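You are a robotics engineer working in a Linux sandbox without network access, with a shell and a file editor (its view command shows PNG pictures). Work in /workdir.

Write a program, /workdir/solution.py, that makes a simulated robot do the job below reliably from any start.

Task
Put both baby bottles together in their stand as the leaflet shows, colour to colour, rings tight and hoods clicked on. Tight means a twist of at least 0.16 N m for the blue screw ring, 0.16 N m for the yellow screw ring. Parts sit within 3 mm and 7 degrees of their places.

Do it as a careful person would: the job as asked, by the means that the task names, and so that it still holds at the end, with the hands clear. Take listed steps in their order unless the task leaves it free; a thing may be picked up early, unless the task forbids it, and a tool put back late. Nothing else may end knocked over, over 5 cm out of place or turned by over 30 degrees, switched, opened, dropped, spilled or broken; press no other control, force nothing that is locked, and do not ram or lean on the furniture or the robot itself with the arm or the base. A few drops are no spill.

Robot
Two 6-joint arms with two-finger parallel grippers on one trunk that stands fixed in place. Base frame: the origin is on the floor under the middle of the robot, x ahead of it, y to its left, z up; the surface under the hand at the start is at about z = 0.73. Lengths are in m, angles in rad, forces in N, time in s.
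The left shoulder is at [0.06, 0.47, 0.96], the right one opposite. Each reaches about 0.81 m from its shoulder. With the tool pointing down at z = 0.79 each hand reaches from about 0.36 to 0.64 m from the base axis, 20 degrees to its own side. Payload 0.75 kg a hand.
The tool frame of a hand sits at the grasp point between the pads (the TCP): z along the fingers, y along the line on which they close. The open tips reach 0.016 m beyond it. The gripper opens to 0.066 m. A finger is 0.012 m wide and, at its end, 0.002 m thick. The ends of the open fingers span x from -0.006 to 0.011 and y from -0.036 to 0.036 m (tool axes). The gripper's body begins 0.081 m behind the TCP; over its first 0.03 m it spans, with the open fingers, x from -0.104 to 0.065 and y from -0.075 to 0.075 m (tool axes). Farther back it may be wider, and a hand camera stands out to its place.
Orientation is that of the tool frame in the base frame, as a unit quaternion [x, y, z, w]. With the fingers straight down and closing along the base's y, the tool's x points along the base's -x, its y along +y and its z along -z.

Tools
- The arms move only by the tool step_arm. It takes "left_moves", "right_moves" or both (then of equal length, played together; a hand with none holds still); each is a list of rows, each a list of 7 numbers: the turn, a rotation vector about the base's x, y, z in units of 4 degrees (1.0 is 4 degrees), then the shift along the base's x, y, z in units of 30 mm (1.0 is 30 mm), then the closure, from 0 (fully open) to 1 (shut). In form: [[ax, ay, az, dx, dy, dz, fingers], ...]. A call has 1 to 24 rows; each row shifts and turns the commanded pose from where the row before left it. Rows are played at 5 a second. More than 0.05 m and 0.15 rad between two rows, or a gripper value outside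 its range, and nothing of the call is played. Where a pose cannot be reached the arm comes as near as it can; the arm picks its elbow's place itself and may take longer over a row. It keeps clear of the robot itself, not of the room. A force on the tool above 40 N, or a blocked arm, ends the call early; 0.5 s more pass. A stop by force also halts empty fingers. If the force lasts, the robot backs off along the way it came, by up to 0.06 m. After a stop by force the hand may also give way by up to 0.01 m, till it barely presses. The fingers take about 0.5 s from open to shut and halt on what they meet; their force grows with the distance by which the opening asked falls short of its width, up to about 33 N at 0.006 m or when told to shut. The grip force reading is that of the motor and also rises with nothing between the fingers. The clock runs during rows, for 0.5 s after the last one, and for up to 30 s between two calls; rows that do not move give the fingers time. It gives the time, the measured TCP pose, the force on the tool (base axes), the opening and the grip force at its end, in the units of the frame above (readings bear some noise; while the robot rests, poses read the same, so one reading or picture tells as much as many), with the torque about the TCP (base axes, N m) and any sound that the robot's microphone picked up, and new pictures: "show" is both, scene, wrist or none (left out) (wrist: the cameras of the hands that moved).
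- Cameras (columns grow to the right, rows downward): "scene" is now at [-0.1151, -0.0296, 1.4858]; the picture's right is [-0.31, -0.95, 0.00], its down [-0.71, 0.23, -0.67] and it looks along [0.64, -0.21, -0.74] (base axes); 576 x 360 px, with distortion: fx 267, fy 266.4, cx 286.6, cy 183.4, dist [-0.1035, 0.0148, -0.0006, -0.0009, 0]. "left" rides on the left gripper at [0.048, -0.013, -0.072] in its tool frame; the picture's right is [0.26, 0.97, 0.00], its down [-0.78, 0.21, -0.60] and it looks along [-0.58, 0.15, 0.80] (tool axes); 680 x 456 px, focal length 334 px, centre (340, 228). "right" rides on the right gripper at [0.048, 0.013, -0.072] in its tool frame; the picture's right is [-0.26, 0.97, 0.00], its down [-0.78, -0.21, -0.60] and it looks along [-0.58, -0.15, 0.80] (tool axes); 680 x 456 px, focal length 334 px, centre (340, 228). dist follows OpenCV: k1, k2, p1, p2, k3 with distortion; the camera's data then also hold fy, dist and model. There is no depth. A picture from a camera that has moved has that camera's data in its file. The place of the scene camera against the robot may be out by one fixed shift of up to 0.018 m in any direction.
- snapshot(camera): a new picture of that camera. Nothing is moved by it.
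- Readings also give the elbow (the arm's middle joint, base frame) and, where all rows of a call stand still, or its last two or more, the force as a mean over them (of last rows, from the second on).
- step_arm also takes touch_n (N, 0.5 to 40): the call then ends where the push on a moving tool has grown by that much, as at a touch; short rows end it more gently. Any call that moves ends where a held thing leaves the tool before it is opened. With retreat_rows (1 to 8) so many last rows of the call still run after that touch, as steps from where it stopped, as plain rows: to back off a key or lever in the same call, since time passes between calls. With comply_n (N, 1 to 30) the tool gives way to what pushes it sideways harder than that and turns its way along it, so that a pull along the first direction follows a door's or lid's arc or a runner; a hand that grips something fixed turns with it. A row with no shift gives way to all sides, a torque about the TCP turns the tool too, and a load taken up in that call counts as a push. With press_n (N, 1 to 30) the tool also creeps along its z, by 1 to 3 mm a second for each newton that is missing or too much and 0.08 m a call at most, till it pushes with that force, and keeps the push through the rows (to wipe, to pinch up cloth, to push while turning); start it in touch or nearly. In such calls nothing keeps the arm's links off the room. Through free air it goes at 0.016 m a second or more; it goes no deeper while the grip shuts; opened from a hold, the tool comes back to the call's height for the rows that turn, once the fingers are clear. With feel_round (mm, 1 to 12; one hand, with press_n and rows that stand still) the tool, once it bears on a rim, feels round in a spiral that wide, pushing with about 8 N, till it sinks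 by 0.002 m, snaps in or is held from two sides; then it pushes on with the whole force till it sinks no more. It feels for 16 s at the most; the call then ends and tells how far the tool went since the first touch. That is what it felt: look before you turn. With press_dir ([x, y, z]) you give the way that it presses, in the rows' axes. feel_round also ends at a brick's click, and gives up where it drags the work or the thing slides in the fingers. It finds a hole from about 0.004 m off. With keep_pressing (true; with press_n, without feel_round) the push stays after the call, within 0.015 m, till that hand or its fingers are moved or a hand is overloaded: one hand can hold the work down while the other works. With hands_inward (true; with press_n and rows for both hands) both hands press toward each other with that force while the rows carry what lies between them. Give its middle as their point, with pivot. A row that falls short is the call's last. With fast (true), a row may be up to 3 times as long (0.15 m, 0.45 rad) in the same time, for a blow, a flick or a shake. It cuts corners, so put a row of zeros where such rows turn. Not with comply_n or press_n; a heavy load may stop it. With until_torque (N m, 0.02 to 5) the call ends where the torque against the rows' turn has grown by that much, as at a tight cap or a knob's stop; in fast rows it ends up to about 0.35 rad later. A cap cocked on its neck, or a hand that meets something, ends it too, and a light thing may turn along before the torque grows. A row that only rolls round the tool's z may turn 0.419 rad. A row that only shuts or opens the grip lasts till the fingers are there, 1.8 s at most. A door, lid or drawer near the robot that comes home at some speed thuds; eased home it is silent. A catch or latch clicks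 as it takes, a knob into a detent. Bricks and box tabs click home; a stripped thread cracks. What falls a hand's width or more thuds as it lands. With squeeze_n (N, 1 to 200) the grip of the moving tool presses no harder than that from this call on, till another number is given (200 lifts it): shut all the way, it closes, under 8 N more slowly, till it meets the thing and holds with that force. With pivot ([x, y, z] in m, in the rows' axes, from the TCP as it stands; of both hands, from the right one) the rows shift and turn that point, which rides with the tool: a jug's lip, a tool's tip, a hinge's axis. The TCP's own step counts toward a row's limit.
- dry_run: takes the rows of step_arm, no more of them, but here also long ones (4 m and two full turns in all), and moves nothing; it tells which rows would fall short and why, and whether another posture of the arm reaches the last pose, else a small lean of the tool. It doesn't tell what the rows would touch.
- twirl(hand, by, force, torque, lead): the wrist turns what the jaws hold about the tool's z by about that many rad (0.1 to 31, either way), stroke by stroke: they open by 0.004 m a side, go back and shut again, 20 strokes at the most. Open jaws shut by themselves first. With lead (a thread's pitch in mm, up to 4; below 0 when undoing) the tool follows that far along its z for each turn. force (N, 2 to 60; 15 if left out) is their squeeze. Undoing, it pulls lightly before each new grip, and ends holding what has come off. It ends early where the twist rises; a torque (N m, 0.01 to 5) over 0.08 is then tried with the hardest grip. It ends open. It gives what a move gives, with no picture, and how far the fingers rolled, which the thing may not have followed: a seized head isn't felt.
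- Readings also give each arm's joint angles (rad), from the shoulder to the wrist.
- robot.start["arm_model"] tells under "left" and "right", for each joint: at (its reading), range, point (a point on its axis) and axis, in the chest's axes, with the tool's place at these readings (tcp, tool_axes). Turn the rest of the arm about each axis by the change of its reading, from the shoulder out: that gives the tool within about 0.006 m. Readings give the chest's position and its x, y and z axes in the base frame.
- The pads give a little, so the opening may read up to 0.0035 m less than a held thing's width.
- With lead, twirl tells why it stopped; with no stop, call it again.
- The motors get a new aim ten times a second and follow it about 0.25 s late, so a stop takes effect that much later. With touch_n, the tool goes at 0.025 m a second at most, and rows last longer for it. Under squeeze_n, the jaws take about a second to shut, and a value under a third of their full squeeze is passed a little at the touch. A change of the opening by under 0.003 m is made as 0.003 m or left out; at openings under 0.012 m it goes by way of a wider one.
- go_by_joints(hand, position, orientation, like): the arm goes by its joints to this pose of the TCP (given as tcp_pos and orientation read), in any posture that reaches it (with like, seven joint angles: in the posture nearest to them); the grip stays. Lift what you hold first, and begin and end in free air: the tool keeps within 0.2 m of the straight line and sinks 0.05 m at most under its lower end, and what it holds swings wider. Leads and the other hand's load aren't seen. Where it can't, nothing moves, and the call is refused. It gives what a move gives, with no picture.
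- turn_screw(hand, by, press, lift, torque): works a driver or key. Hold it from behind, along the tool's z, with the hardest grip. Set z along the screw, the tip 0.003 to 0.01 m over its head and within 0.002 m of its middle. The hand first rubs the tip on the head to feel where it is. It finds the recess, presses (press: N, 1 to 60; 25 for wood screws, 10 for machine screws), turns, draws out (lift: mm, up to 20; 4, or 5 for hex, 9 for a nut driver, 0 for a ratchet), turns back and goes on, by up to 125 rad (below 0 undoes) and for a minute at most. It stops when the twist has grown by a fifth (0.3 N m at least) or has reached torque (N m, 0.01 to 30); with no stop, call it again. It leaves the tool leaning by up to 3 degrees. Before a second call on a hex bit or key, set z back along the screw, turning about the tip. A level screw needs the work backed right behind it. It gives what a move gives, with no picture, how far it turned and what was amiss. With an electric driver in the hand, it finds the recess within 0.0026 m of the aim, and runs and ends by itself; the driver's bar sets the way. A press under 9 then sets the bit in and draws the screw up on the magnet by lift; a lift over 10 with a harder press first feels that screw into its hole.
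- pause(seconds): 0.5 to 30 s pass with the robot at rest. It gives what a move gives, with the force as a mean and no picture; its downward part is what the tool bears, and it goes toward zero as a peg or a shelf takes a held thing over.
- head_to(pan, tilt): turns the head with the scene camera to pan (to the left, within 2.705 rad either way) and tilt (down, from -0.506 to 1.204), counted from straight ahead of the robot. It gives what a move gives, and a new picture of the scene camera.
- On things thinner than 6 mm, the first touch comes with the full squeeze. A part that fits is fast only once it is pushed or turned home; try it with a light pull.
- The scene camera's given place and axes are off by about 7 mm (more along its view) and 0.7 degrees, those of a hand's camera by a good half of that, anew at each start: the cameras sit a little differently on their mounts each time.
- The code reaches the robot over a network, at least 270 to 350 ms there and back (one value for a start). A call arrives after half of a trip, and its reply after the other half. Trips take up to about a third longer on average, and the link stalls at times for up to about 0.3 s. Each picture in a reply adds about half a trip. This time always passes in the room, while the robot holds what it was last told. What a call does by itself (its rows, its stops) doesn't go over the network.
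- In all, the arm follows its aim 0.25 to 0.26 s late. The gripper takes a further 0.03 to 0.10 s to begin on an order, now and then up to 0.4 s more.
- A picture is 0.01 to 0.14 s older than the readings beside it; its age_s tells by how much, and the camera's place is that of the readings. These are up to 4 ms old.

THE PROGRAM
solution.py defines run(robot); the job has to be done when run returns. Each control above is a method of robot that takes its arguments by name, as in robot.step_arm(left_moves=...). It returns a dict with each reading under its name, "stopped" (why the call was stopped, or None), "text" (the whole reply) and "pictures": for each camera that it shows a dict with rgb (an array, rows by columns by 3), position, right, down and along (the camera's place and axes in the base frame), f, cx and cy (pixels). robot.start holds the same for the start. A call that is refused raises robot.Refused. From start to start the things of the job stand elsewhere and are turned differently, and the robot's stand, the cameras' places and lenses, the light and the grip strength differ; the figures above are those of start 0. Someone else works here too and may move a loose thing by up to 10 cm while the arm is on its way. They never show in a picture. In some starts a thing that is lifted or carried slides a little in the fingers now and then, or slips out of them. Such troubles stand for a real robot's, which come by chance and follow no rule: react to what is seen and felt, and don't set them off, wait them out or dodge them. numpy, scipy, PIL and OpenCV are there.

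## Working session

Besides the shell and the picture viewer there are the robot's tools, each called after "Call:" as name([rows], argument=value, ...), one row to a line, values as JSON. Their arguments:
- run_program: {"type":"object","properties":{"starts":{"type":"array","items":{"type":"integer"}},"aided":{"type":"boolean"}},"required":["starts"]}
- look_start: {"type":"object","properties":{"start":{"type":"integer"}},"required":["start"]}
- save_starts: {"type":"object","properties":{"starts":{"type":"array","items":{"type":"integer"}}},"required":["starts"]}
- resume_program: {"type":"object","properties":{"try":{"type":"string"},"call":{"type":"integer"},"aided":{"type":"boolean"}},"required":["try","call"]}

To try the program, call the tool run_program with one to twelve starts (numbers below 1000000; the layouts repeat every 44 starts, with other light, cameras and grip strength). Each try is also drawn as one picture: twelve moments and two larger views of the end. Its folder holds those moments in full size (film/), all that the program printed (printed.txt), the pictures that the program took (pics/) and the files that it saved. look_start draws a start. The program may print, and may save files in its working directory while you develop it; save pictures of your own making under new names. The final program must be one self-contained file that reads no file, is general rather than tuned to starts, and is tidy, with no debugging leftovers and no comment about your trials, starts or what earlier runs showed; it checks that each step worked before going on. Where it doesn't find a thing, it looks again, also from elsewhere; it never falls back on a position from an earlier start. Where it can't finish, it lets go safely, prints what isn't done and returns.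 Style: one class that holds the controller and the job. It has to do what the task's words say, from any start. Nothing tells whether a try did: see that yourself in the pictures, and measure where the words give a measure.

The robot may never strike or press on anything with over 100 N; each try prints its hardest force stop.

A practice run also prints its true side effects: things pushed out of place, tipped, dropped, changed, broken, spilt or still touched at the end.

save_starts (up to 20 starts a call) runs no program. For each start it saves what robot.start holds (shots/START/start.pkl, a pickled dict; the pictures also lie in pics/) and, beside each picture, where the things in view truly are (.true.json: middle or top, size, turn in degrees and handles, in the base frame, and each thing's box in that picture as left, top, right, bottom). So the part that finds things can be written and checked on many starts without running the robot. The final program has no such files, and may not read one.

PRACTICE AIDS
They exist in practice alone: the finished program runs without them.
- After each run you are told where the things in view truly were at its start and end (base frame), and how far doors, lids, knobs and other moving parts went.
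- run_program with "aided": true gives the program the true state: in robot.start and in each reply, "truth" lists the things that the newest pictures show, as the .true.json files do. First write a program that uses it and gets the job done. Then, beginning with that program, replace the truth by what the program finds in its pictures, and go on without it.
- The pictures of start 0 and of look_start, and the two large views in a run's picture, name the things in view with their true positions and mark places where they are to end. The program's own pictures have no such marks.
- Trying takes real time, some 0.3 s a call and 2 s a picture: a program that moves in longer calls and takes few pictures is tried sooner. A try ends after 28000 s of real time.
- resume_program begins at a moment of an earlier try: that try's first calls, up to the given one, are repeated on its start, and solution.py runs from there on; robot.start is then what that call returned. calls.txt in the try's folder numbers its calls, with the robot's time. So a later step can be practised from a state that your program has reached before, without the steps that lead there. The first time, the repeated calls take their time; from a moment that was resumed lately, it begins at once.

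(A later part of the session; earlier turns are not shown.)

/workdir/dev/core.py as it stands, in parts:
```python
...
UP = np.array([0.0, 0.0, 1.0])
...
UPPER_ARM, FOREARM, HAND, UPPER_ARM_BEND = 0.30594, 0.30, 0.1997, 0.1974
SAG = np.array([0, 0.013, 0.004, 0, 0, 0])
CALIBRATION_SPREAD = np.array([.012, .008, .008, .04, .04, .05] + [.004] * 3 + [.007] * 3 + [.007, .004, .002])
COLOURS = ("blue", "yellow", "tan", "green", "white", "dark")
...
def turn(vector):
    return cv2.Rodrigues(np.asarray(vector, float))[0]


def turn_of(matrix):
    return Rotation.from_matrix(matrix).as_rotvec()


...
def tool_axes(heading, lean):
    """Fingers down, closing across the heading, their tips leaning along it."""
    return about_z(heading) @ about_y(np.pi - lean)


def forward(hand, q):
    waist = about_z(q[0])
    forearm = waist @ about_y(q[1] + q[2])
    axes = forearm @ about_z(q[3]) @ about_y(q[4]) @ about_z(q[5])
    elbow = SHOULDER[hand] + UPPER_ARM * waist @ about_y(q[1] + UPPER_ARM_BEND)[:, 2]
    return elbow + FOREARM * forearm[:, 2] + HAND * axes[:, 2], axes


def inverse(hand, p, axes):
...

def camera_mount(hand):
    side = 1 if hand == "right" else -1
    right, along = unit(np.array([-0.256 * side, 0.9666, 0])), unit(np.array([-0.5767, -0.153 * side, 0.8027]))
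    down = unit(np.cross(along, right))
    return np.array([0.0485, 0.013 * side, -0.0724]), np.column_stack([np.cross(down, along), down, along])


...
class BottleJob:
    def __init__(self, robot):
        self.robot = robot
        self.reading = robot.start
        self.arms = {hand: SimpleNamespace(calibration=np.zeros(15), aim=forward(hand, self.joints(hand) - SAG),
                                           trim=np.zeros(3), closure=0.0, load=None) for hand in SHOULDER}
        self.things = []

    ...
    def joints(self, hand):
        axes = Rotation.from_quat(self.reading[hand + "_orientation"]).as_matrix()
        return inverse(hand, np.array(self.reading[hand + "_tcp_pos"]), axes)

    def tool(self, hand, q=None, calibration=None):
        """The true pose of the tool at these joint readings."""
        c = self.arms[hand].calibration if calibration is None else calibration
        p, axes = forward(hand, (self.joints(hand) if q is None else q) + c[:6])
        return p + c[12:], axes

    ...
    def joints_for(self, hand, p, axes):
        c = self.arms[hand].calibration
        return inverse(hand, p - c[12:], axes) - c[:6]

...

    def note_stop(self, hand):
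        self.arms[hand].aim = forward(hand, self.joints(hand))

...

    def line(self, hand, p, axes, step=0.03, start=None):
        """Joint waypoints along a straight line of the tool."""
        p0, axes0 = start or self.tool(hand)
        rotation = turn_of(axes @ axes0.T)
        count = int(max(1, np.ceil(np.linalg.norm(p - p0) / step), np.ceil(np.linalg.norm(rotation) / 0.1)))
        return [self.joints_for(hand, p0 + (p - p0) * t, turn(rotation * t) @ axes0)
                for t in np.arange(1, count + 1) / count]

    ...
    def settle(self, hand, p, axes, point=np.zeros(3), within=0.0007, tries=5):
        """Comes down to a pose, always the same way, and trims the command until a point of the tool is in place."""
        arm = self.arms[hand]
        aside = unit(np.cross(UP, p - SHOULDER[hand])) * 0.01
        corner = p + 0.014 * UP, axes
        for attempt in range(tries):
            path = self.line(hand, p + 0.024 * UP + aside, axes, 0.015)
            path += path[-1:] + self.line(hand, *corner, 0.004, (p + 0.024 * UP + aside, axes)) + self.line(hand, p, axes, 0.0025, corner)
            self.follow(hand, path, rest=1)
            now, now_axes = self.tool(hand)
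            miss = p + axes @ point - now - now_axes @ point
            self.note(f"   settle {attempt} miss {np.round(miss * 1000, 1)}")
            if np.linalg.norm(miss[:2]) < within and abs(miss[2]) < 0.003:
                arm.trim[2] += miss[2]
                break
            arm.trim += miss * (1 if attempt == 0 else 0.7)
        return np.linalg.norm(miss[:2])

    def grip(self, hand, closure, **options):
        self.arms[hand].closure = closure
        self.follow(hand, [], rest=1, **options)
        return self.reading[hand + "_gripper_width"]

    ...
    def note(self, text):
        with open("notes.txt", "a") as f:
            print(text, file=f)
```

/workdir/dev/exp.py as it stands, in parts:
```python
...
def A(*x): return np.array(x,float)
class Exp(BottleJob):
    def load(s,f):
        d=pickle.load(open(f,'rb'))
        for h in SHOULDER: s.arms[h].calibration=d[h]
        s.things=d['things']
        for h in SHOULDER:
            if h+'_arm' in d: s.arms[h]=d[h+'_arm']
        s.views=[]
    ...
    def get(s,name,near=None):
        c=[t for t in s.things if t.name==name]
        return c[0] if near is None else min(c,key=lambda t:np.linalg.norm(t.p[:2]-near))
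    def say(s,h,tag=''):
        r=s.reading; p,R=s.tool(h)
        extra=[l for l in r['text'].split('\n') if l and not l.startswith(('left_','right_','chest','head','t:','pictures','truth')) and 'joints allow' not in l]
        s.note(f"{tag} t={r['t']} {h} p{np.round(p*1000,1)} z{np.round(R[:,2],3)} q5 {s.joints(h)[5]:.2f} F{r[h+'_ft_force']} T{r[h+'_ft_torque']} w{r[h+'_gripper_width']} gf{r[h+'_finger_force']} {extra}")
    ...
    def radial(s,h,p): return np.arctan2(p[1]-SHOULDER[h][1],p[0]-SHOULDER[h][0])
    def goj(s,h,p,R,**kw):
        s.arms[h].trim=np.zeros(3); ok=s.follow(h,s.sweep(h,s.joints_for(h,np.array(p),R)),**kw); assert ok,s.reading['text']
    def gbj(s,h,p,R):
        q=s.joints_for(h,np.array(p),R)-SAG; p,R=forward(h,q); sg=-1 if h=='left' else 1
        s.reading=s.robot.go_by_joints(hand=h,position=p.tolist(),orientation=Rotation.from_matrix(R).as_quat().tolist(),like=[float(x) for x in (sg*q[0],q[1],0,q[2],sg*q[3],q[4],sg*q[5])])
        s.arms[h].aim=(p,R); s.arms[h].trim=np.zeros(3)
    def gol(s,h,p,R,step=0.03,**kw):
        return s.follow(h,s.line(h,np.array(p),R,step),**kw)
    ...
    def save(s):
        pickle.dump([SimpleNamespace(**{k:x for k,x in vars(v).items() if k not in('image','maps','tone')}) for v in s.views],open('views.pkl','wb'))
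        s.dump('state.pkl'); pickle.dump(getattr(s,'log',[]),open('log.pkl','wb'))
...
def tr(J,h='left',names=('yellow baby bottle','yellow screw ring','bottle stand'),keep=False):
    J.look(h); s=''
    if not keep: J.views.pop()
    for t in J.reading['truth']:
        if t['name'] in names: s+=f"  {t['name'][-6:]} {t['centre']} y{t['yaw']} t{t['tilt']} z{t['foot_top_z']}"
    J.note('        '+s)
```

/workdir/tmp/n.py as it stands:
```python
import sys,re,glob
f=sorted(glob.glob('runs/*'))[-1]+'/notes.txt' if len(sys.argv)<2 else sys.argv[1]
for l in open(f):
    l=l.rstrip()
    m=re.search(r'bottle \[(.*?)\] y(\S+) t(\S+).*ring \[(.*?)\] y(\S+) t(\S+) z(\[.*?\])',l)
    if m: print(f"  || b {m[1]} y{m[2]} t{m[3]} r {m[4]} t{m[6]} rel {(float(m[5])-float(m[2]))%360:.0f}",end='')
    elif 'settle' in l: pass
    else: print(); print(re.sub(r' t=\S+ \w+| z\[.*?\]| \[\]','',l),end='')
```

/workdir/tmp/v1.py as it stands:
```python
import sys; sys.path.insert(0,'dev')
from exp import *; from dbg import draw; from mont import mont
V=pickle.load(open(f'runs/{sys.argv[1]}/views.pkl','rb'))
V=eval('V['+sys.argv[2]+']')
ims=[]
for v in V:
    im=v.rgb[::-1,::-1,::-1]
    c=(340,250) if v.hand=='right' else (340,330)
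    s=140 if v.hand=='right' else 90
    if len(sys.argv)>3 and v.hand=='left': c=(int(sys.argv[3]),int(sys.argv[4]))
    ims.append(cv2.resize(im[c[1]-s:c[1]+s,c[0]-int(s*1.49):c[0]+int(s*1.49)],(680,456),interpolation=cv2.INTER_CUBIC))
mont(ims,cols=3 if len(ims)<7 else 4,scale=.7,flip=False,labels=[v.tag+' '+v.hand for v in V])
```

Call:
resume_program(try="022_start13", call=91, aided=true)

```text
start 13: the program crashed; ended at 188 s after 2 calls; force stops 0; side effects: none; picture: runs/023_start13/film.png
truly, at the start (base frame, m): blue baby bottle middle [0.5, 0.098, 0.796], turned 70.0 degrees; bottle teat middle [0.304, -0.075, 0.764], turned 80.0 degrees; yellow baby bottle middle [0.455, -0.256, 0.796], turned -105.0 degrees; bottle teat middle [0.495, -0.089, 0.764], turned -43.0 degrees; blue screw ring middle [0.308, -0.265, 0.75], turned 42.0 degrees; blue bottle hood middle [0.38, 0.167, 0.764], turned 90.0 degrees; yellow screw ring middle [0.274, -0.168, 0.75], turned 61.0 degrees; yellow bottle hood middle [0.386, -0.344, 0.764], turned -92.0 degrees; bottle stand middle [0.4, -0.065, 0.759], turned -90.0 degrees; green draining board middle [0.37, -0.065, 0.735], turned -90.0 degrees
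truly, at the end (base frame, m): blue baby bottle middle [0.5, 0.098, 0.796], turned 70.0 degrees; bottle teat middle [0.403, -0.121, 0.881], turned 73.0 degrees; yellow baby bottle middle [0.401, -0.121, 0.804], turned -88.0 degrees; bottle teat middle [0.495, -0.089, 0.764], turned -43.0 degrees; blue screw ring middle [0.308, -0.265, 0.75], turned 42.0 degrees; blue bottle hood middle [0.38, 0.167, 0.764], turned 90.0 degrees; yellow screw ring middle [0.401, -0.121, 0.865], turned 48.0 degrees; yellow bottle hood middle [0.386, -0.344, 0.764], turned -92.0 degrees; bottle stand middle [0.401, -0.065, 0.759], turned -90.0 degrees; green draining board middle [0.37, -0.065, 0.735], turned -90.0 degrees; bottle leaflet middle [0.701, -0.047, 0.863], turned -100.0 degrees
Traceback (most recent call last):
  File "solution.py", line 5, in run
    try: go(J)
         ~~^^^
  File "solution.py", line 14, in go
    J.settle(h,c,about_z(a)@R); J.say(h,'back'); tr(J)
    ~~~~~~~~^^^^^^^^^^^^^^^^^^
  File "/workdir/dev/core.py", line 414, in settle
    self.follow(hand, path, rest=1)
    ~~~~~~~~~~~^^^^^^^^^^^^^^^^^^^^
  File "/workdir/dev/exp.py", line 14, in follow
    ok=super().follow(h,*a,**kw); s.__dict__.setdefault('log',[]).append((h,ok,s.arms[h].aim,{k:v for k,v in s.reading.items() if k not in('pictures',)})); return ok
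  File "/workdir/dev/core.py", line 383, in follow
    self.reading = self.robot.step_arm(**{hand + "_moves": rows[first:first + 24]}, **options)
                   ~~~~~~~~~~~~~~~~~~~^^^^^^^^^^^^^^^^^^^^^^^^^^^^^^^^^^^^^^^^^^^^^^^^^^^^^^^^
Refused: row 1 steps farther than a row can; nothing moved
```

```bash
cd /workdir; python3 tmp/n.py; tail -2 runs/022_start13/calls.txt
```

```text
184 384.4 s step_arm
185 385.7 s step_armTraceback (most recent call last):
  File "/workdir/tmp/n.py", line 3, in <module>
    for l in open(f):
             ~~~~^^^
FileNotFoundError: [Errno 2] No such file or directory: 'runs/023_start13/notes.txt'
```

Call:
resume_program(try="022_start13", call=185, aided=true)

```text
start 13: the program ran to its end; ended at 615 s after 101 calls; force stops 0; side effects: none; picture: runs/024_start13/film.png
truly, at the start (base frame, m): blue baby bottle middle [0.5, 0.098, 0.796], turned 70.0 degrees; bottle teat middle [0.304, -0.075, 0.764], turned 80.0 degrees; yellow baby bottle middle [0.455, -0.256, 0.796], turned -105.0 degrees; bottle teat middle [0.495, -0.089, 0.764], turned -43.0 degrees; blue screw ring middle [0.308, -0.265, 0.75], turned 42.0 degrees; blue bottle hood middle [0.38, 0.167, 0.764], turned 90.0 degrees; yellow screw ring middle [0.274, -0.168, 0.75], turned 61.0 degrees; yellow bottle hood middle [0.386, -0.344, 0.764], turned -92.0 degrees; bottle stand middle [0.4, -0.065, 0.759], turned -90.0 degrees; green draining board middle [0.37, -0.065, 0.735], turned -90.0 degrees
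truly, at the end (base frame, m): blue baby bottle middle [0.501, 0.099, 0.796], turned 70.0 degrees; yellow baby bottle middle [0.399, -0.124, 0.804], turned -119.0 degrees; bottle teat middle [0.496, -0.088, 0.764], turned -43.0 degrees; blue screw ring middle [0.309, -0.264, 0.75], turned 42.0 degrees; blue bottle hood middle [0.381, 0.168, 0.764], turned 90.0 degrees; yellow screw ring middle [0.399, -0.124, 0.859], turned -98.0 degrees; yellow bottle hood middle [0.403, -0.114, 0.89], turned -78.0 degrees; bottle stand middle [0.402, -0.068, 0.759], turned -92.0 degrees; green draining board middle [0.371, -0.064, 0.735], turned -90.0 degrees; bottle leaflet middle [0.701, -0.047, 0.863], turned -100.0 degrees
```

```bash
cd /workdir; python3 tmp/n.py
```

```text
back p[ 396.4 -118.9  866.2] q5 -0.46 F[0.5, 0.7, 0.3] T[-0.05, 0.04, -0.03] w0.0659 gf0.1  || b 0.402, -0.119, 0.804 y-40.0 t0 r 0.402, -0.119, 0.86 t0 rel 151
grip p[ 396.3 -119.3  865.8] q5 -0.46 F[-1.9, -1.6, 2.0] T[0.13, -0.01, -0.03] w0.0536 gf33.3
press p[ 396.7 -119.   865.4] q5 -0.46 F[0.2, 0.6, 11.2] T[-0.17, 0.42, -0.05] w0.0536 gf33.1
turn p[ 396.1 -118.8  865.8] q5 -0.22 F[-3.5, -3.7, 8.5] T[0.09, 0.32, 0.12] w0.0536 gf33.0
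turn p[ 396.3 -118.3  865.7] q5 0.02 F[-4.8, -4.8, 9.9] T[0.0, -0.04, 0.12] w0.0536 gf33.0
turn p[ 396.4 -118.1  865.4] q5 0.27 F[-4.5, -4.7, 8.2] T[0.0, -0.09, 0.16] w0.0536 gf33.4
turn p[ 396.3 -117.7  865.4] q5 0.52 F[-1.1, -1.6, 7.3] T[-0.13, -0.05, 0.11] w0.0536 gf33.0  || b 0.403, -0.119, 0.804 y-96.0 t0 r 0.403, -0.119, 0.859 t0 rel 151  || b 0.402, -0.12, 0.804 y-96.0 t0 r 0.402, -0.12, 0.86 t0 rel 151
back p[ 396.7 -118.8  867.5] q5 -0.45 F[1.2, 0.0, 2.4] T[-0.09, 0.04, -0.02] w0.0655 gf0.0  || b 0.402, -0.12, 0.804 y-94.0 t0 r 0.402, -0.12, 0.86 t0 rel 151
grip p[ 396.3 -119.   867. ] q5 -0.45 F[-2.0, -1.5, 4.4] T[0.11, 0.03, -0.04] w0.0533 gf32.3
press p[ 398.8 -116.7  866.4] q5 -0.46 F[-2.2, -3.1, 22.2] T[-0.13, 0.57, -0.01] w0.0533 gf32.5
turn p[ 399.4 -116.6  866.5] q5 -0.22 F[-5.1, -5.1, 19.8] T[0.09, 0.25, 0.1] w0.0533 gf32.9
turn p[ 399.5 -116.3  866.2] q5 0.02 F[-4.4, -3.9, 18.4] T[0.0, 0.0, 0.14] w0.0533 gf32.6
turn p[ 399.6 -116.4  865.4] q5 0.28 F[-1.5, -1.2, 19.6] T[-0.02, 0.27, 0.1] w0.0533 gf33.0
turn p[ 399.4 -116.   865.1] q5 0.52 F[-4.8, -4.1, 17.2] T[0.07, -0.15, 0.09] w0.0533 gf32.7  || b 0.405, -0.118, 0.804 y-95.0 t0 r 0.405, -0.117, 0.859 t0 rel 94  || b 0.402, -0.121, 0.804 y-95.0 t0 r 0.402, -0.121, 0.859 t0 rel 94
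back p[ 397.1 -119.   865.8] q5 -0.45 F[-0.7, 0.6, 0.8] T[-0.07, 0.02, -0.03] w0.0659 gf0.2  || b 0.403, -0.12, 0.804 y-91.0 t0 r 0.403, -0.12, 0.859 t0 rel 94
grip p[ 397.4 -119.2  865.1] q5 -0.46 F[0.1, -0.8, 3.3] T[0.09, -0.03, -0.08] w0.0533 gf33.3
press p[ 401.9 -114.4  864.2] q5 -0.46 F[-4.0, -3.9, 24.4] T[-0.24, 0.56, -0.01] w0.0533 gf33.0
turn p[ 402.5 -114.2  863.7] q5 -0.22 F[-5.7, -8.0, 21.2] T[0.01, 0.05, 0.08] w0.0533 gf32.6
turn p[ 402.6 -114.4  863.2] q5 0.03 F[-6.6, -6.3, 21.6] T[-0.01, -0.07, 0.13] w0.0533 gf32.7
turn p[ 402.5 -114.   862.8] q5 0.27 F[-6.3, -6.2, 20.7] T[-0.14, -0.15, 0.14] w0.0533 gf32.8
turn p[ 401.9 -113.5  862.3] q5 0.52 F[-3.6, -3.7, 19.8] T[-0.18, -0.07, 0.08] w0.0529 gf32.4  || b 0.408, -0.115, 0.804 y-92.0 t0 r 0.408, -0.115, 0.859 t0 rel 39  || b 0.402, -0.122, 0.804 y-92.0 t0 r 0.402, -0.122, 0.859 t0 rel 39
back p[ 397.4 -118.9  867.1] q5 -0.45 F[0.3, 0.3, 2.2] T[-0.05, 0.01, -0.01] w0.0659 gf0.1  || b 0.402, -0.12, 0.804 y-88.0 t0 r 0.402, -0.12, 0.859 t0 rel 40
grip p[ 397.4 -119.   866.4] q5 -0.45 F[-2.1, -2.2, 1.7] T[0.06, -0.01, -0.05] w0.054 gf32.6
press p[ 403.2 -112.8  863.7] q5 -0.45 F[-3.0, -3.0, 27.4] T[-0.11, 0.46, -0.16] w0.0544 gf32.9
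turn p[ 403.  -113.3  862. ] q5 -0.21 F[-6.6, -7.7, 25.1] T[0.12, 0.29, 0.05] w0.054 gf33.3
turn p[ 402.9 -112.5  860.3] q5 0.03 F[-2.7, -3.7, 24.2] T[-0.11, 0.22, 0.17] w0.0536 gf32.0
turn p[ 402.4 -112.8  857. ] q5 0.28 F[-2.4, -4.2, 20.4] T[-0.07, 0.07, 0.11] w0.0533 gf30.1
turn p[ 402.5 -112.7  856.6] q5 0.52 F[-3.6, -3.1, 19.3] T[-0.01, 0.01, 0.11] w0.0533 gf29.5  || b 0.407, -0.115, 0.804 y-119.0 t0 r 0.407, -0.115, 0.858 t0 rel 22  || b 0.398, -0.125, 0.804 y-119.0 t0 r 0.398, -0.125, 0.859 t0 rel 22
above p[ 378.2 -343.   829.5] q5 0.07 F[0.3, 0.7, 2.5] T[-0.03, 0.01, 0.0] w0.0659 gf0.0
fit [np.float64(0.7752808988764045)] [ 0.9  0.3 -0.1]
down p[ 383.3 -341.   762.1] q5 0.10 F[-0.4, 0.3, 1.6] T[-0.05, -0.02, -0.03] w0.0659 gf0.1
grip p[ 383.  -341.8  760.9] q5 0.09 F[0.1, 0.0, 1.7] T[0.03, -0.04, 0.01] w0.0493 gf17.4
lift p[ 376.  -343.   941.8] q5 0.05 F[1.0, 0.8, -3.5] T[0.0, -0.06, -0.05] w0.049 gf19.0
held [np.float64(0.3150684931506849)] [-0.8  1.  20.7] -> [-1.1 -0.5 22.5] axis [ 0.01  -0.036 -0.999] -> [ 0.022 -0.05  -0.999] doubt [ 0.4  0.3  0.4  8.5 17.7  1. ]
over p[ 396.8 -120.   927.5] q5 0.04 F[-0.9, -0.3, 0.7] T[-0.08, 0.0, -0.04] w0.0486 gf18.0
      TRUE yellow bottle hood [0.402, -0.122, 0.924] yaw -68.0 tilt 4 z [0.897, 0.95] {}
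lower 0.012 13.6 p[ 397.1 -120.7  897.1] q5 0.03 F[-0.5, 0.3, 2.2] T[-0.02, 0.04, -0.09] w0.0515 gf32.2
lower 0.008 12.5 p[ 398.1 -119.1  896. ] q5 0.04 F[0.7, 3.3, 9.4] T[0.09, 0.23, 0.0] w0.0515 gf32.0
lower 0.004 12.5 p[ 398.7 -118.1  895.9] q5 0.03 F[0.7, 1.2, 10.1] T[0.06, 0.29, 0.01] w0.0515 gf32.8
lower 0.000 12.1 p[ 399.3 -116.4  895.6] q5 0.03 F[1.2, 3.5, 14.3] T[0.15, 0.36, 0.04] w0.0515 gf32.0
lower -0.004 11.7 p[ 399.2 -116.3  895.2] q5 0.03 F[1.4, 1.3, 17.5] T[0.04, 0.5, 0.01] w0.0515 gf32.3
lower -0.008 11.6 p[ 399.9 -115.7  895.1] q5 0.03 F[0.0, 1.3, 19.7] T[0.01, 0.51, 0.0] w0.0515 gf32.1
lower -0.012 10.8 p[ 400.6 -115.6  894.2] q5 0.04 F[0.0, 0.6, 23.8] T[0.0, 0.54, 0.06] w0.0515 gf32.8
lower -0.016 9.9 p[ 400.9 -115.1  893.4] q5 0.03 F[-1.0, -0.8, 25.3] T[-0.02, 0.66, 0.06] w0.0518 gf33.3
lower -0.020 9.8 p[ 401.9 -114.3  893.3] q5 0.03 F[-1.3, -0.7, 29.8] T[0.01, 0.75, 0.07] w0.0518 gf33.0
lower -0.024 9.7 p[ 402.4 -113.2  893.1] q5 0.04 F[-1.3, 0.6, 34.7] T[-0.08, 0.83, 0.05] w0.0518 gf32.7
      TRUE yellow bottle hood [0.409, -0.113, 0.893] yaw -67.0 tilt 8 z [0.865, 0.921] {}
      TRUE yellow screw ring [0.399, -0.124, 0.859] yaw -98.0 tilt 0 z [0.849, 0.87] {}
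      TRUE yellow bottle hood [0.403, -0.114, 0.89] yaw -78.0 tilt 15 z [0.857, 0.922] {}
```

```bash
cd /workdir; python3 tmp/v1.py 024_start13 -12:
```

```text
(no output)
```

View /workdir/tmp/m.png

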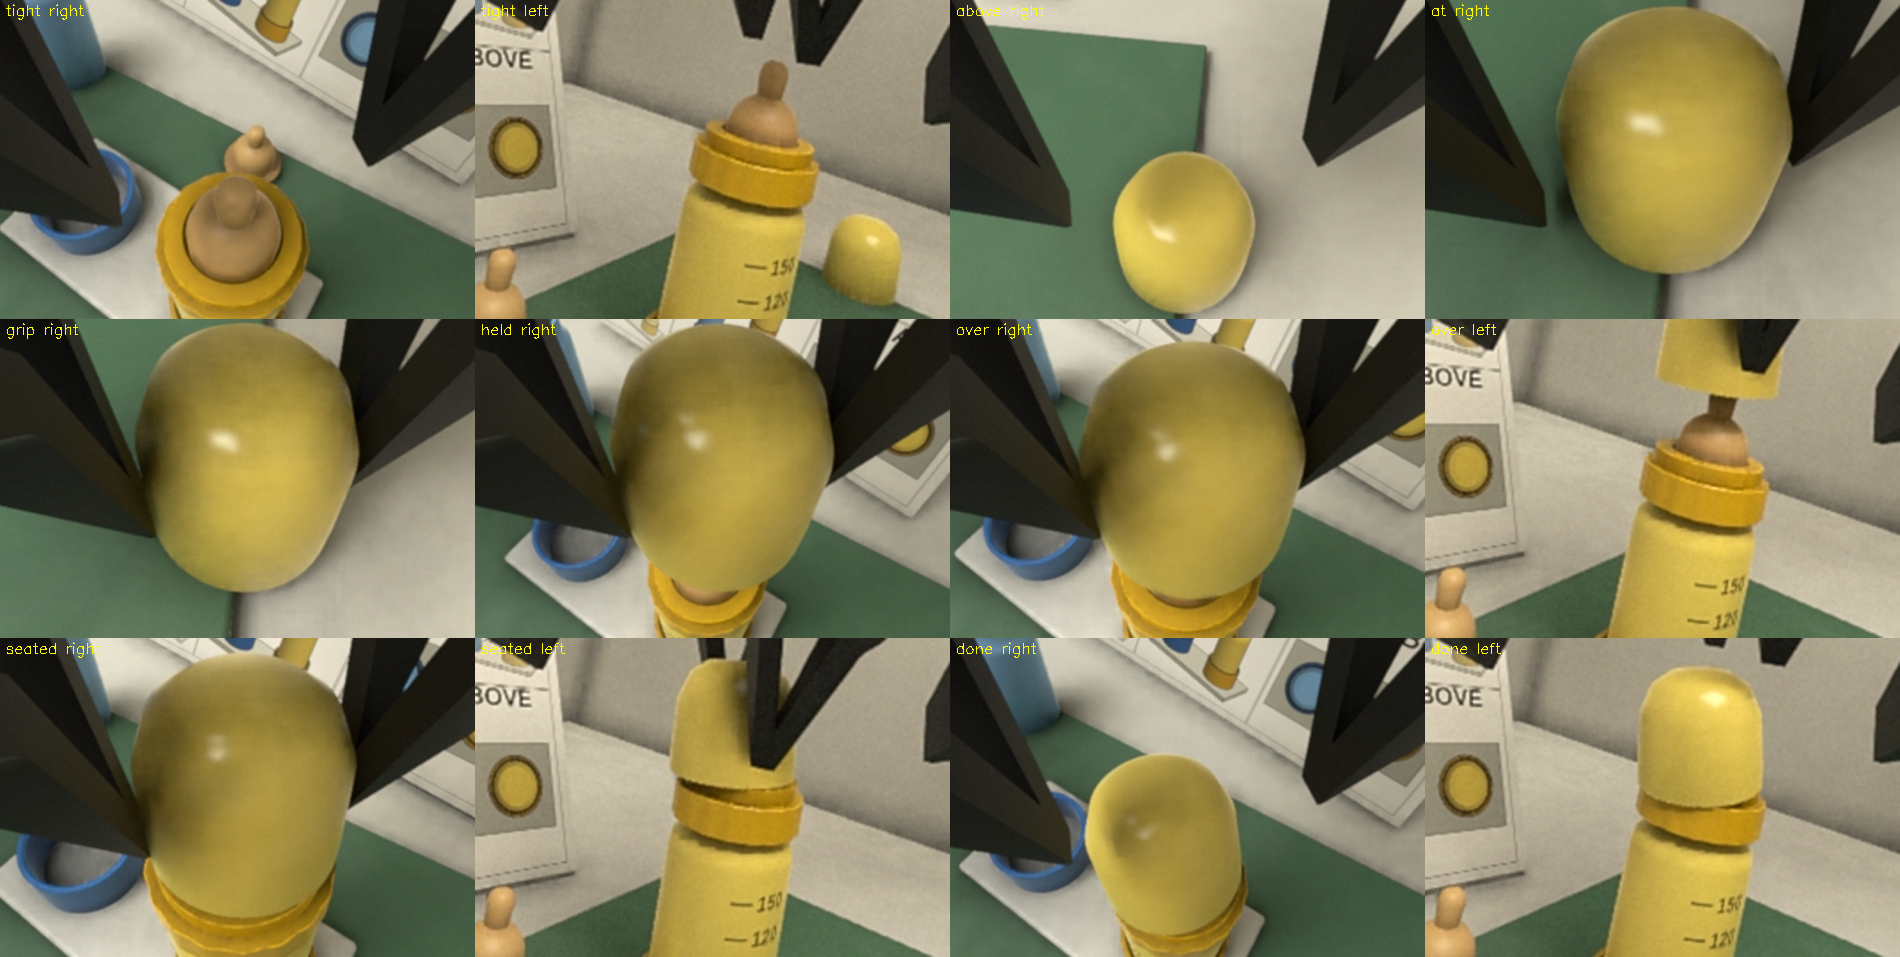

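```bash
cd /workdir; cat >> dev/core.py <<'EOF'


def jacobian(hand, q):
    p, axes = forward(hand, q)
    moved = [forward(hand, q + d) for d in np.eye(6) * 1e-5]
    return np.column_stack([np.r_[a - p, turn_of(b @ axes.T)] for a, b in moved]) / 1e-5
EOF
cat > tmp/k1.py <<'EOF'
import sys; sys.path.insert(0,'dev')
from exp import *
L=pickle.load(open(f'runs/{sys.argv[1]}/log.pkl','rb'))
D=[];T=[];Q=[]
for h,ok,aim,r in L:
    if h!='right': continue
    q=np.delete(r['right_joint angles'],2); qc=inverse(h,*aim)
    D.append(q-qc); T.append(jacobian(h,q).T@np.r_[r[h+'_ft_force'],r[h+'_ft_torque']]); Q.append(q)
D=np.array(D);T=np.array(T)
for j in range(6):
    k=np.polyfit(D[:,j],T[:,j],1); print(j,'K',round(k[0],1),'sag',round(-k[1]/k[0]*1000,1),'res',np.round(np.std(np.polyval(k,D[:,j])-T[:,j]),3),'range',np.round([T[:,j].min(),T[:,j].max()],2))
EOF
python3 tmp/k1.py 024_start13
```

```text
0 K 12.2 sag 10.7 res 0.283 range [-0.62  0.88]
1 K 189.3 sag -2.2 res 2.381 range [-16.76   1.5 ]
2 K 105.5 sag 16.7 res 2.052 range [-9.66  2.33]
3 K -1.3 sag -30.5 res 0.157 range [-0.48  0.38]
4 K 8.1 sag 11.0 res 0.709 range [-1.56  1.7 ]
5 K 2.5 sag 44.1 res 0.061 range [-0.18  0.15]
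```

```bash
cd /workdir; cat >> tmp/k1.py <<'EOF'
R=[r for h,ok,aim,r in L if h=='right']
for d,t,r,q in zip(D,T,R,Q):
    if r['right_ft_force'][2]>9 : print(np.round(d*1000).astype(int),np.round(t,1),r['right_ft_force'],np.round(jacobian('right',q)[2,1:3],2))
EOF
python3 tmp/k1.py 024_start13 | tail -22
```

```text
[ 13 -32 -18 -19  56  20] [ 0.4 -8.1 -3.1 -0.1  0.9 -0.1] [-4.8, -4.1, 17.2] [-0.5  -0.29]
[ 18 -54   0 -38  34  48] [  0.1 -11.1  -4.7  -0.    1.3  -0. ] [-4.0, -3.9, 24.4] [-0.5  -0.29]
[ 18 -52  -4 -36  34  34] [-0.6 -9.7 -3.  -0.4  1.7 -0.1] [-5.7, -8.0, 21.2] [-0.5  -0.29]
[ 18 -45 -11 -35  45  32] [  0.3 -10.   -3.4  -0.2   1.5  -0.1] [-6.6, -6.3, 21.6] [-0.5  -0.29]
[ 16 -42 -16 -31  50  26] [ 0.3 -9.5 -3.2 -0.4  1.5 -0.2] [-6.3, -6.2, 20.7] [-0.5  -0.29]
[ 14 -38 -23 -24  57  26] [ 0.1 -9.3 -4.  -0.4  0.9 -0.1] [-3.6, -3.7, 19.8] [-0.5  -0.29]
[ 18 -71   6 -40  27  52] [ -0.1 -13.   -6.3  -0.    0.8   0.2] [-3.0, -3.0, 27.4] [-0.5  -0.29]
[ 18 -66   3 -42  31  41] [ -0.2 -11.5  -4.   -0.1   1.7  -0. ] [-6.6, -7.7, 25.1] [-0.5  -0.29]
[ 18 -59  -4 -40  38  37] [ -0.1 -11.5  -5.3  -0.4   0.8  -0.2] [-2.7, -3.7, 24.2] [-0.5  -0.29]
[ 18 -47 -13 -38  48  32] [-0.5 -9.6 -4.2 -0.5  0.8 -0.1] [-2.4, -4.2, 20.4] [-0.5  -0.29]
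[ 17 -42 -22 -31  61  29] [ 0.3 -9.2 -4.  -0.2  0.7 -0.1] [-3.6, -3.1, 19.3] [-0.5  -0.29]
[ 24 -14 -11 -35  52  43] [ 0.9 -4.7 -3.5  0.4 -0.6 -0. ] [0.7, 3.3, 9.4] [-0.49 -0.29]
[ 24 -19 -15 -33  53  43] [ 0.2 -4.9 -3.2  0.1 -0.2 -0. ] [0.7, 1.2, 10.1] [-0.5  -0.29]
[ 24 -26 -17 -31  52  43] [ 0.8 -7.2 -5.1  0.4 -0.7 -0. ] [1.2, 3.5, 14.3] [-0.5  -0.29]
[ 24 -35 -17 -31  53  43] [-0.  -8.5 -5.4  0.1 -0.3 -0. ] [1.4, 1.3, 17.5] [-0.5 -0.3]
[ 24 -41 -18 -33  56  43] [ 0.4 -9.5 -5.8  0.2 -0.1 -0. ] [0.0, 1.3, 19.7] [-0.5 -0.3]
[ 24 -47 -18 -35  56  43] [  0.3 -11.5  -6.8   0.1  -0.   -0.1] [0.0, 0.6, 23.8] [-0.5 -0.3]
[ 24 -53 -18 -35  58  43] [  0.1 -12.1  -6.7   0.1   0.4  -0.1] [-1.0, -0.8, 25.3] [-0.5 -0.3]
[ 24 -59 -22 -35  61  43] [  0.3 -14.3  -8.    0.2   0.3  -0.1] [-1.3, -0.7, 29.8] [-0.5 -0.3]
[ 24 -67 -26 -35  64  45] [  0.7 -16.8  -9.7   0.3   0.1  -0.1] [-1.3, 0.6, 34.7] [-0.5 -0.3]
[ 24 -67 -26 -35  61  45] [  0.6 -16.3  -9.2   0.1   0.3  -0.1] [-1.7, -0.4, 33.8] [-0.5 -0.3]
[ 27 -26  -6 -36  42  55] [ 0.1 -4.5 -1.6  0.2  0.8  0.1] [-3.0, -2.8, 9.7] [-0.5  -0.29]
```

```bash
cd /workdir; cat > tmp/k2.py <<'EOF'
import sys; sys.path.insert(0,'dev')
from exp import *
L=pickle.load(open(f'runs/{sys.argv[1]}/log.pkl','rb'))
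for h,ok,aim,r in [l for l in L if l[0]=='right'][:int(sys.argv[2])]:
    R=Rotation.from_quat(r['right_orientation']).as_matrix()
    print(r['t'],ok,np.round((r['right_tcp_pos']-aim[0])*1000,1),np.round(turn_of(R@aim[1].T)*1000),r['right_joint angles'][6],r['right_ft_force'][2],r['right_gripper_width'])
EOF
python3 tmp/k2.py 024_start13 32; grep -n "z\[" runs/022_start13/notes.txt | grep back | cut -c1-100
```

```text
391.4 True [-3.3 -6.1 -9.5] [-37.   6. -35.] -0.456 -1.9 0.0659
395.2 True [-4.7 -2.9  3.2] [-20. -10. -19.] -0.463 1.7 0.0659
398.9 True [-5.  -2.   3.1] [-25. -10. -19.] -0.457 2.3 0.0659
402.6 True [-5.2 -2.8  3.4] [-27. -14. -19.] -0.457 2.7 0.0659
406.2 True [-5.5 -2.6  3.5] [-25. -10. -17.] -0.461 0.3 0.0659
409.4 True [-5.6 -3.   3. ] [-27.  -8. -17.] -0.461 2.0 0.0536
411.0 True [-5.2 -2.8  9. ] [-26. -10. -18.] -0.461 11.2 0.0536
413.6 True [-5.8 -2.6  9.3] [-21.  -8.  -7.] -0.223 8.5 0.0536
416.1 True [-5.6 -2.2  9.2] [-25.  -5.  -1.] 0.019 9.9 0.0536
418.6 True [-5.5 -2.   8.8] [-26.   0.   0.] 0.265 8.2 0.0536
421.0 True [-5.6 -1.7  8.8] [-26.   5.  -3.] 0.515 7.3 0.0536
424.0 True [-6.7 -2.9  2.8] [-31.  10.  -5.] 0.517 2.3 0.0536
425.3 True [-6.6 -3.4  1.9] [-34.  14.  -5.] 0.517 1.1 0.0655
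432.5 True [-4.6 -5.4 -8.6] [-41.   1. -27.] -0.454 -0.9 0.0655
436.2 True [-5.5 -3.7  3.3] [-27. -14. -20.] -0.456 1.6 0.0655
439.9 True [-6.  -2.4  4.1] [-29. -12. -13.] -0.459 2.3 0.0655
443.6 True [-5.9 -2.6  5.4] [-27. -14. -20.] -0.454 2.4 0.0655
446.6 True [-6.3 -2.8  4.9] [-27. -14. -20.] -0.454 4.4 0.0533
448.3 True [-4.  -0.7 22. ] [-12. -28. -16.] -0.459 22.2 0.0533
450.8 True [-3.4 -0.5 22.1] [-10. -31.  -7.] -0.218 19.8 0.0533
453.3 True [-3.3 -0.3 21.7] [-13. -22.  -2.] 0.023 18.4 0.0533
455.8 True [-3.2 -0.5 20.8] [-11. -16. -11.] 0.278 19.6 0.0533
458.2 True [-3.4 -0.2 20.4] [-16. -10.  -4.] 0.517 17.2 0.0533
461.4 True [-6.1 -2.6  4.7] [-33.  12.  -5.] 0.517 3.4 0.0533
462.7 True [-5.5 -3.2  4.8] [-33.  12.  -7.] 0.517 1.9 0.0659
469.7 True [-4.5 -6.9 -7.9] [-45.  -0. -31.] -0.452 -1.3 0.0659
473.6 True [-6.2 -3.6  5.1] [-28. -17. -17.] -0.456 2.6 0.0659
477.3 True [-7.1 -3.   5.2] [-26. -18. -17.] -0.452 2.5 0.0659
480.9 True [-6.5 -3.2  4.9] [-30. -16. -18.] -0.456 0.8 0.0659
484.1 True [-6.2 -3.5  4.2] [-29. -15. -18.] -0.456 3.3 0.0533
485.8 True [-2.   1.1 27.5] [ -2. -40. -17.] -0.456 24.4 0.0533
488.2 True [-1.4  1.3 27. ] [ -5. -40.  -6.] -0.22 21.2 0.0533
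3:back t=200.5 right p[ 396.2 -118.8  873.8] z[ 0.012  0.01  -1.   ] q5 -1.49 F[0.6, 0.0, 2.4] T[-0.
14:back t=230.4 right p[ 396.4 -119.1  874.1] z[ 0.015  0.007 -1.   ] q5 -1.49 F[0.0, 1.0, 2.5] T[-0
28:back t=271.7 right p[ 396.1 -119.   871.6] z[ 0.017  0.01  -1.   ] q5 -1.48 F[-0.2, 0.3, 2.0] T[-
39:back t=301.7 right p[ 396.1 -119.1  869.8] z[ 0.019  0.009 -1.   ] q5 -1.48 F[0.2, 0.1, 2.0] T[-0
51:back t=335.4 right p[ 396.6 -119.6  870.2] z[ 0.023  0.009 -1.   ] q5 -1.48 F[-0.3, 0.6, 2.3] T[0
62:back t=365.2 right p[ 397.4 -119.3  868.5] z[ 0.024  0.011 -1.   ] q5 -1.47 F[-1.0, 0.6, 1.6] T[-
```

```bash
cd /workdir; python3 - <<'EOF'
s=open('dev/core.py').read()
a=s.index("\n\ndef jacobian"); jac=s[a:]; s=s[:a]
s=s.replace("\n\ndef camera_mount",jac+"\n\ndef camera_mount")
s=s.replace("SAG = np.array([0, 0.013, 0.004, 0, 0, 0])","SAG = np.array([0, 0.013, 0.004, 0, 0, 0])\nSTIFFNESS = np.array([120.0, 230.0, 200.0, 25.0, 40.0, 15.0])")
a=s.index("    def note_stop"); b=s.index("    def line(self")
s=s[:a]+'''    def command_for(self, hand, q, press=0.0):
        """The pose to ask for so that the soft joints rest at q and press down with that force."""
        give = jacobian(hand, q)[2] * press / STIFFNESS if press else 0
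        return forward(hand, q - SAG - give)

    def follow(self, hand, path, rest=0, press=0.0, **options):
        """Plays joint waypoints; False where the call was cut short."""
        arm, rows = self.arms[hand], []
        for q, force in zip(path, np.broadcast_to(press, len(path))):
            (p0, axes0), arm.aim = arm.aim, self.command_for(hand, q, force)
            rows.append(np.r_[np.degrees(turn_of(arm.aim[1] @ axes0.T)) / 4, (arm.aim[0] - p0) / 0.03, arm.closure].tolist())
        rows += [[0.0] * 6 + [arm.closure]] * rest
        for first in range(0, len(rows), 24):
            self.reading = self.robot.step_arm(**{hand + "_moves": rows[first:first + 24]}, **options)
            if self.reading["stopped"] or "out of reach" in self.reading["text"]:
                arm.aim = forward(hand, self.joints(hand))
                return False
        return True

    def trim(self, hand, p, axes, point=np.zeros(3), gain=1.0):
        """Takes the tool's miss of a pose as an error of the command; gives the miss at a point of the tool."""
        arm = self.arms[hand]
        now, now_axes = self.tool(hand)
        miss = p + axes @ point - now - now_axes @ point
        rotation = turn_of(axes @ now_axes.T)
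        rotation *= gain * (np.linalg.norm(rotation) > 0.012)
        arm.aim = arm.aim[0] - gain * miss + np.cross(rotation, axes @ point), turn(-rotation) @ arm.aim[1]
        return miss

'''+s[b:]
a=s.index("            now, now_axes = self.tool(hand)\n            miss = p + axes @ point - now - now_axes @ point\n            self.note"); b=s.index("        return np.linalg.norm(miss[:2])")
s=s[:a]+'''            miss = self.trim(hand, p, axes, point, 0)
            tilt = np.linalg.norm(turn_of(axes @ self.tool(hand)[1].T))
            self.note(f"   settle {attempt} miss {np.round(miss * 1000, 1)} {tilt:.3f}")
            if np.linalg.norm(miss[:2]) < within and abs(miss[2]) < 0.003 and tilt < 0.02:
                arm.aim = arm.aim[0] - miss * UP, arm.aim[1]
                break
            self.trim(hand, p, axes, point, 0.7 if attempt else 1.0)
'''+s[b:]
s=s.replace('''aim=forward(hand, self.joints(hand) - SAG),
                                           trim=np.zeros(3), closure''','''aim=forward(hand, self.joints(hand) - SAG),
                                           closure''')
open('dev/core.py','w').write(s)
s=open('dev/exp.py').read()
s=s.replace("s.arms[h].trim=np.zeros(3); ok=","ok=").replace("; s.arms[h].trim=np.zeros(3)","")
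open('dev/exp.py','w').write(s)
EOF
cat > solution.py <<'EOF'
import sys; sys.path.insert(0,'/workdir/dev')
from exp import *
def run(robot):
    J=Exp(robot); J.load('/workdir/runs/019_start13/state.pkl')
    J.arms['right'].aim=(J.arms['right'].aim[0],J.arms['right'].aim[1])
    try: go(J)
    finally: J.save()
def go(J):
    h='right'
    b=J.get('yellow bottle'); p,R=J.tool(h); hd=J.radial(h,b.p)
    c=A(.3968,-.119,.855+.010); lean=.44
    def pose(a,dz=0):
        R=tool_axes(hd+a,lean); return c+UP*dz-R[:,2]*.009,R
    Q=lambda a,dz=0: J.joints_for(h,*pose(a,dz))
    J.gol(h,p,R); J.grip(h,0); J.gol(h,p+UP*.04,R); J.gol(h,*pose(.6,.04)); J.settle(h,*pose(.6)); a=.6
    limit=.08; press=14
    for stroke in range(22):
        if stroke:
            now=np.arctan2(*J.tool(h)[1][1::-1,1])-np.pi/2-hd
            J.follow(h,[Q(x) for x in np.linspace(now,.6,12)]); m=J.trim(h,*pose(.6)); J.follow(h,[Q(.6)]); J.note(f'miss {np.round(m*1000,1)} {np.round(J.trim(h,*pose(.6),gain=0)*1000,1)}')
        J.grip(h,1,squeeze_n=200)
        J.follow(h,[Q(.6)]*3,press=np.array([1,2,3])/3*press); J.say(h,'press')
        ok=J.follow(h,[Q(x) for x in np.linspace(.6,-.6,21)[1:]],press=press,until_torque=limit); J.say(h,f'turn {limit:.2f}'); tr(J)
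        if ok: J.follow(h,[Q(-.6)]*3,press=np.array([2,1,0])/3*press)
        else: limit+=.04; press=min(26,press+4)
        J.grip(h,0); c[2]=max(.849+.010,c[2]-.00055)
        if limit>.33: break
EOF
```

```text
(no output)
```

Call:
resume_program(try="019_start13", call=94, aided=true)

```text
start 13: the program ran to its end; ended at 629 s after 180 calls; force stops 0; side effects: none; picture: runs/025_start13/film.png
truly, at the start (base frame, m): blue baby bottle middle [0.5, 0.098, 0.796], turned 70.0 degrees; bottle teat middle [0.304, -0.075, 0.764], turned 80.0 degrees; yellow baby bottle middle [0.455, -0.256, 0.796], turned -105.0 degrees; bottle teat middle [0.495, -0.089, 0.764], turned -43.0 degrees; blue screw ring middle [0.308, -0.265, 0.75], turned 42.0 degrees; blue bottle hood middle [0.38, 0.167, 0.764], turned 90.0 degrees; yellow screw ring middle [0.274, -0.168, 0.75], turned 61.0 degrees; yellow bottle hood middle [0.386, -0.344, 0.764], turned -92.0 degrees; bottle stand middle [0.4, -0.065, 0.759], turned -90.0 degrees; green draining board middle [0.37, -0.065, 0.735], turned -90.0 degrees
truly, at the end (base frame, m): blue baby bottle middle [0.5, 0.097, 0.796], turned 70.0 degrees; bottle teat middle [0.401, -0.124, 0.878], turned 130.0 degrees; yellow baby bottle middle [0.401, -0.124, 0.804], turned -28.0 degrees; bottle teat middle [0.495, -0.09, 0.764], turned -43.0 degrees; blue screw ring middle [0.307, -0.265, 0.75], turned 42.0 degrees; blue bottle hood middle [0.38, 0.166, 0.764], turned 90.0 degrees; yellow screw ring middle [0.401, -0.124, 0.859], turned -16.0 degrees; yellow bottle hood middle [0.385, -0.345, 0.764], turned -92.0 degrees; bottle stand middle [0.401, -0.069, 0.759], turned -90.0 degrees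; green draining board middle [0.37, -0.066, 0.735], turned -90.0 degrees; bottle leaflet middle [0.701, -0.047, 0.863], turned -100.0 degrees
```

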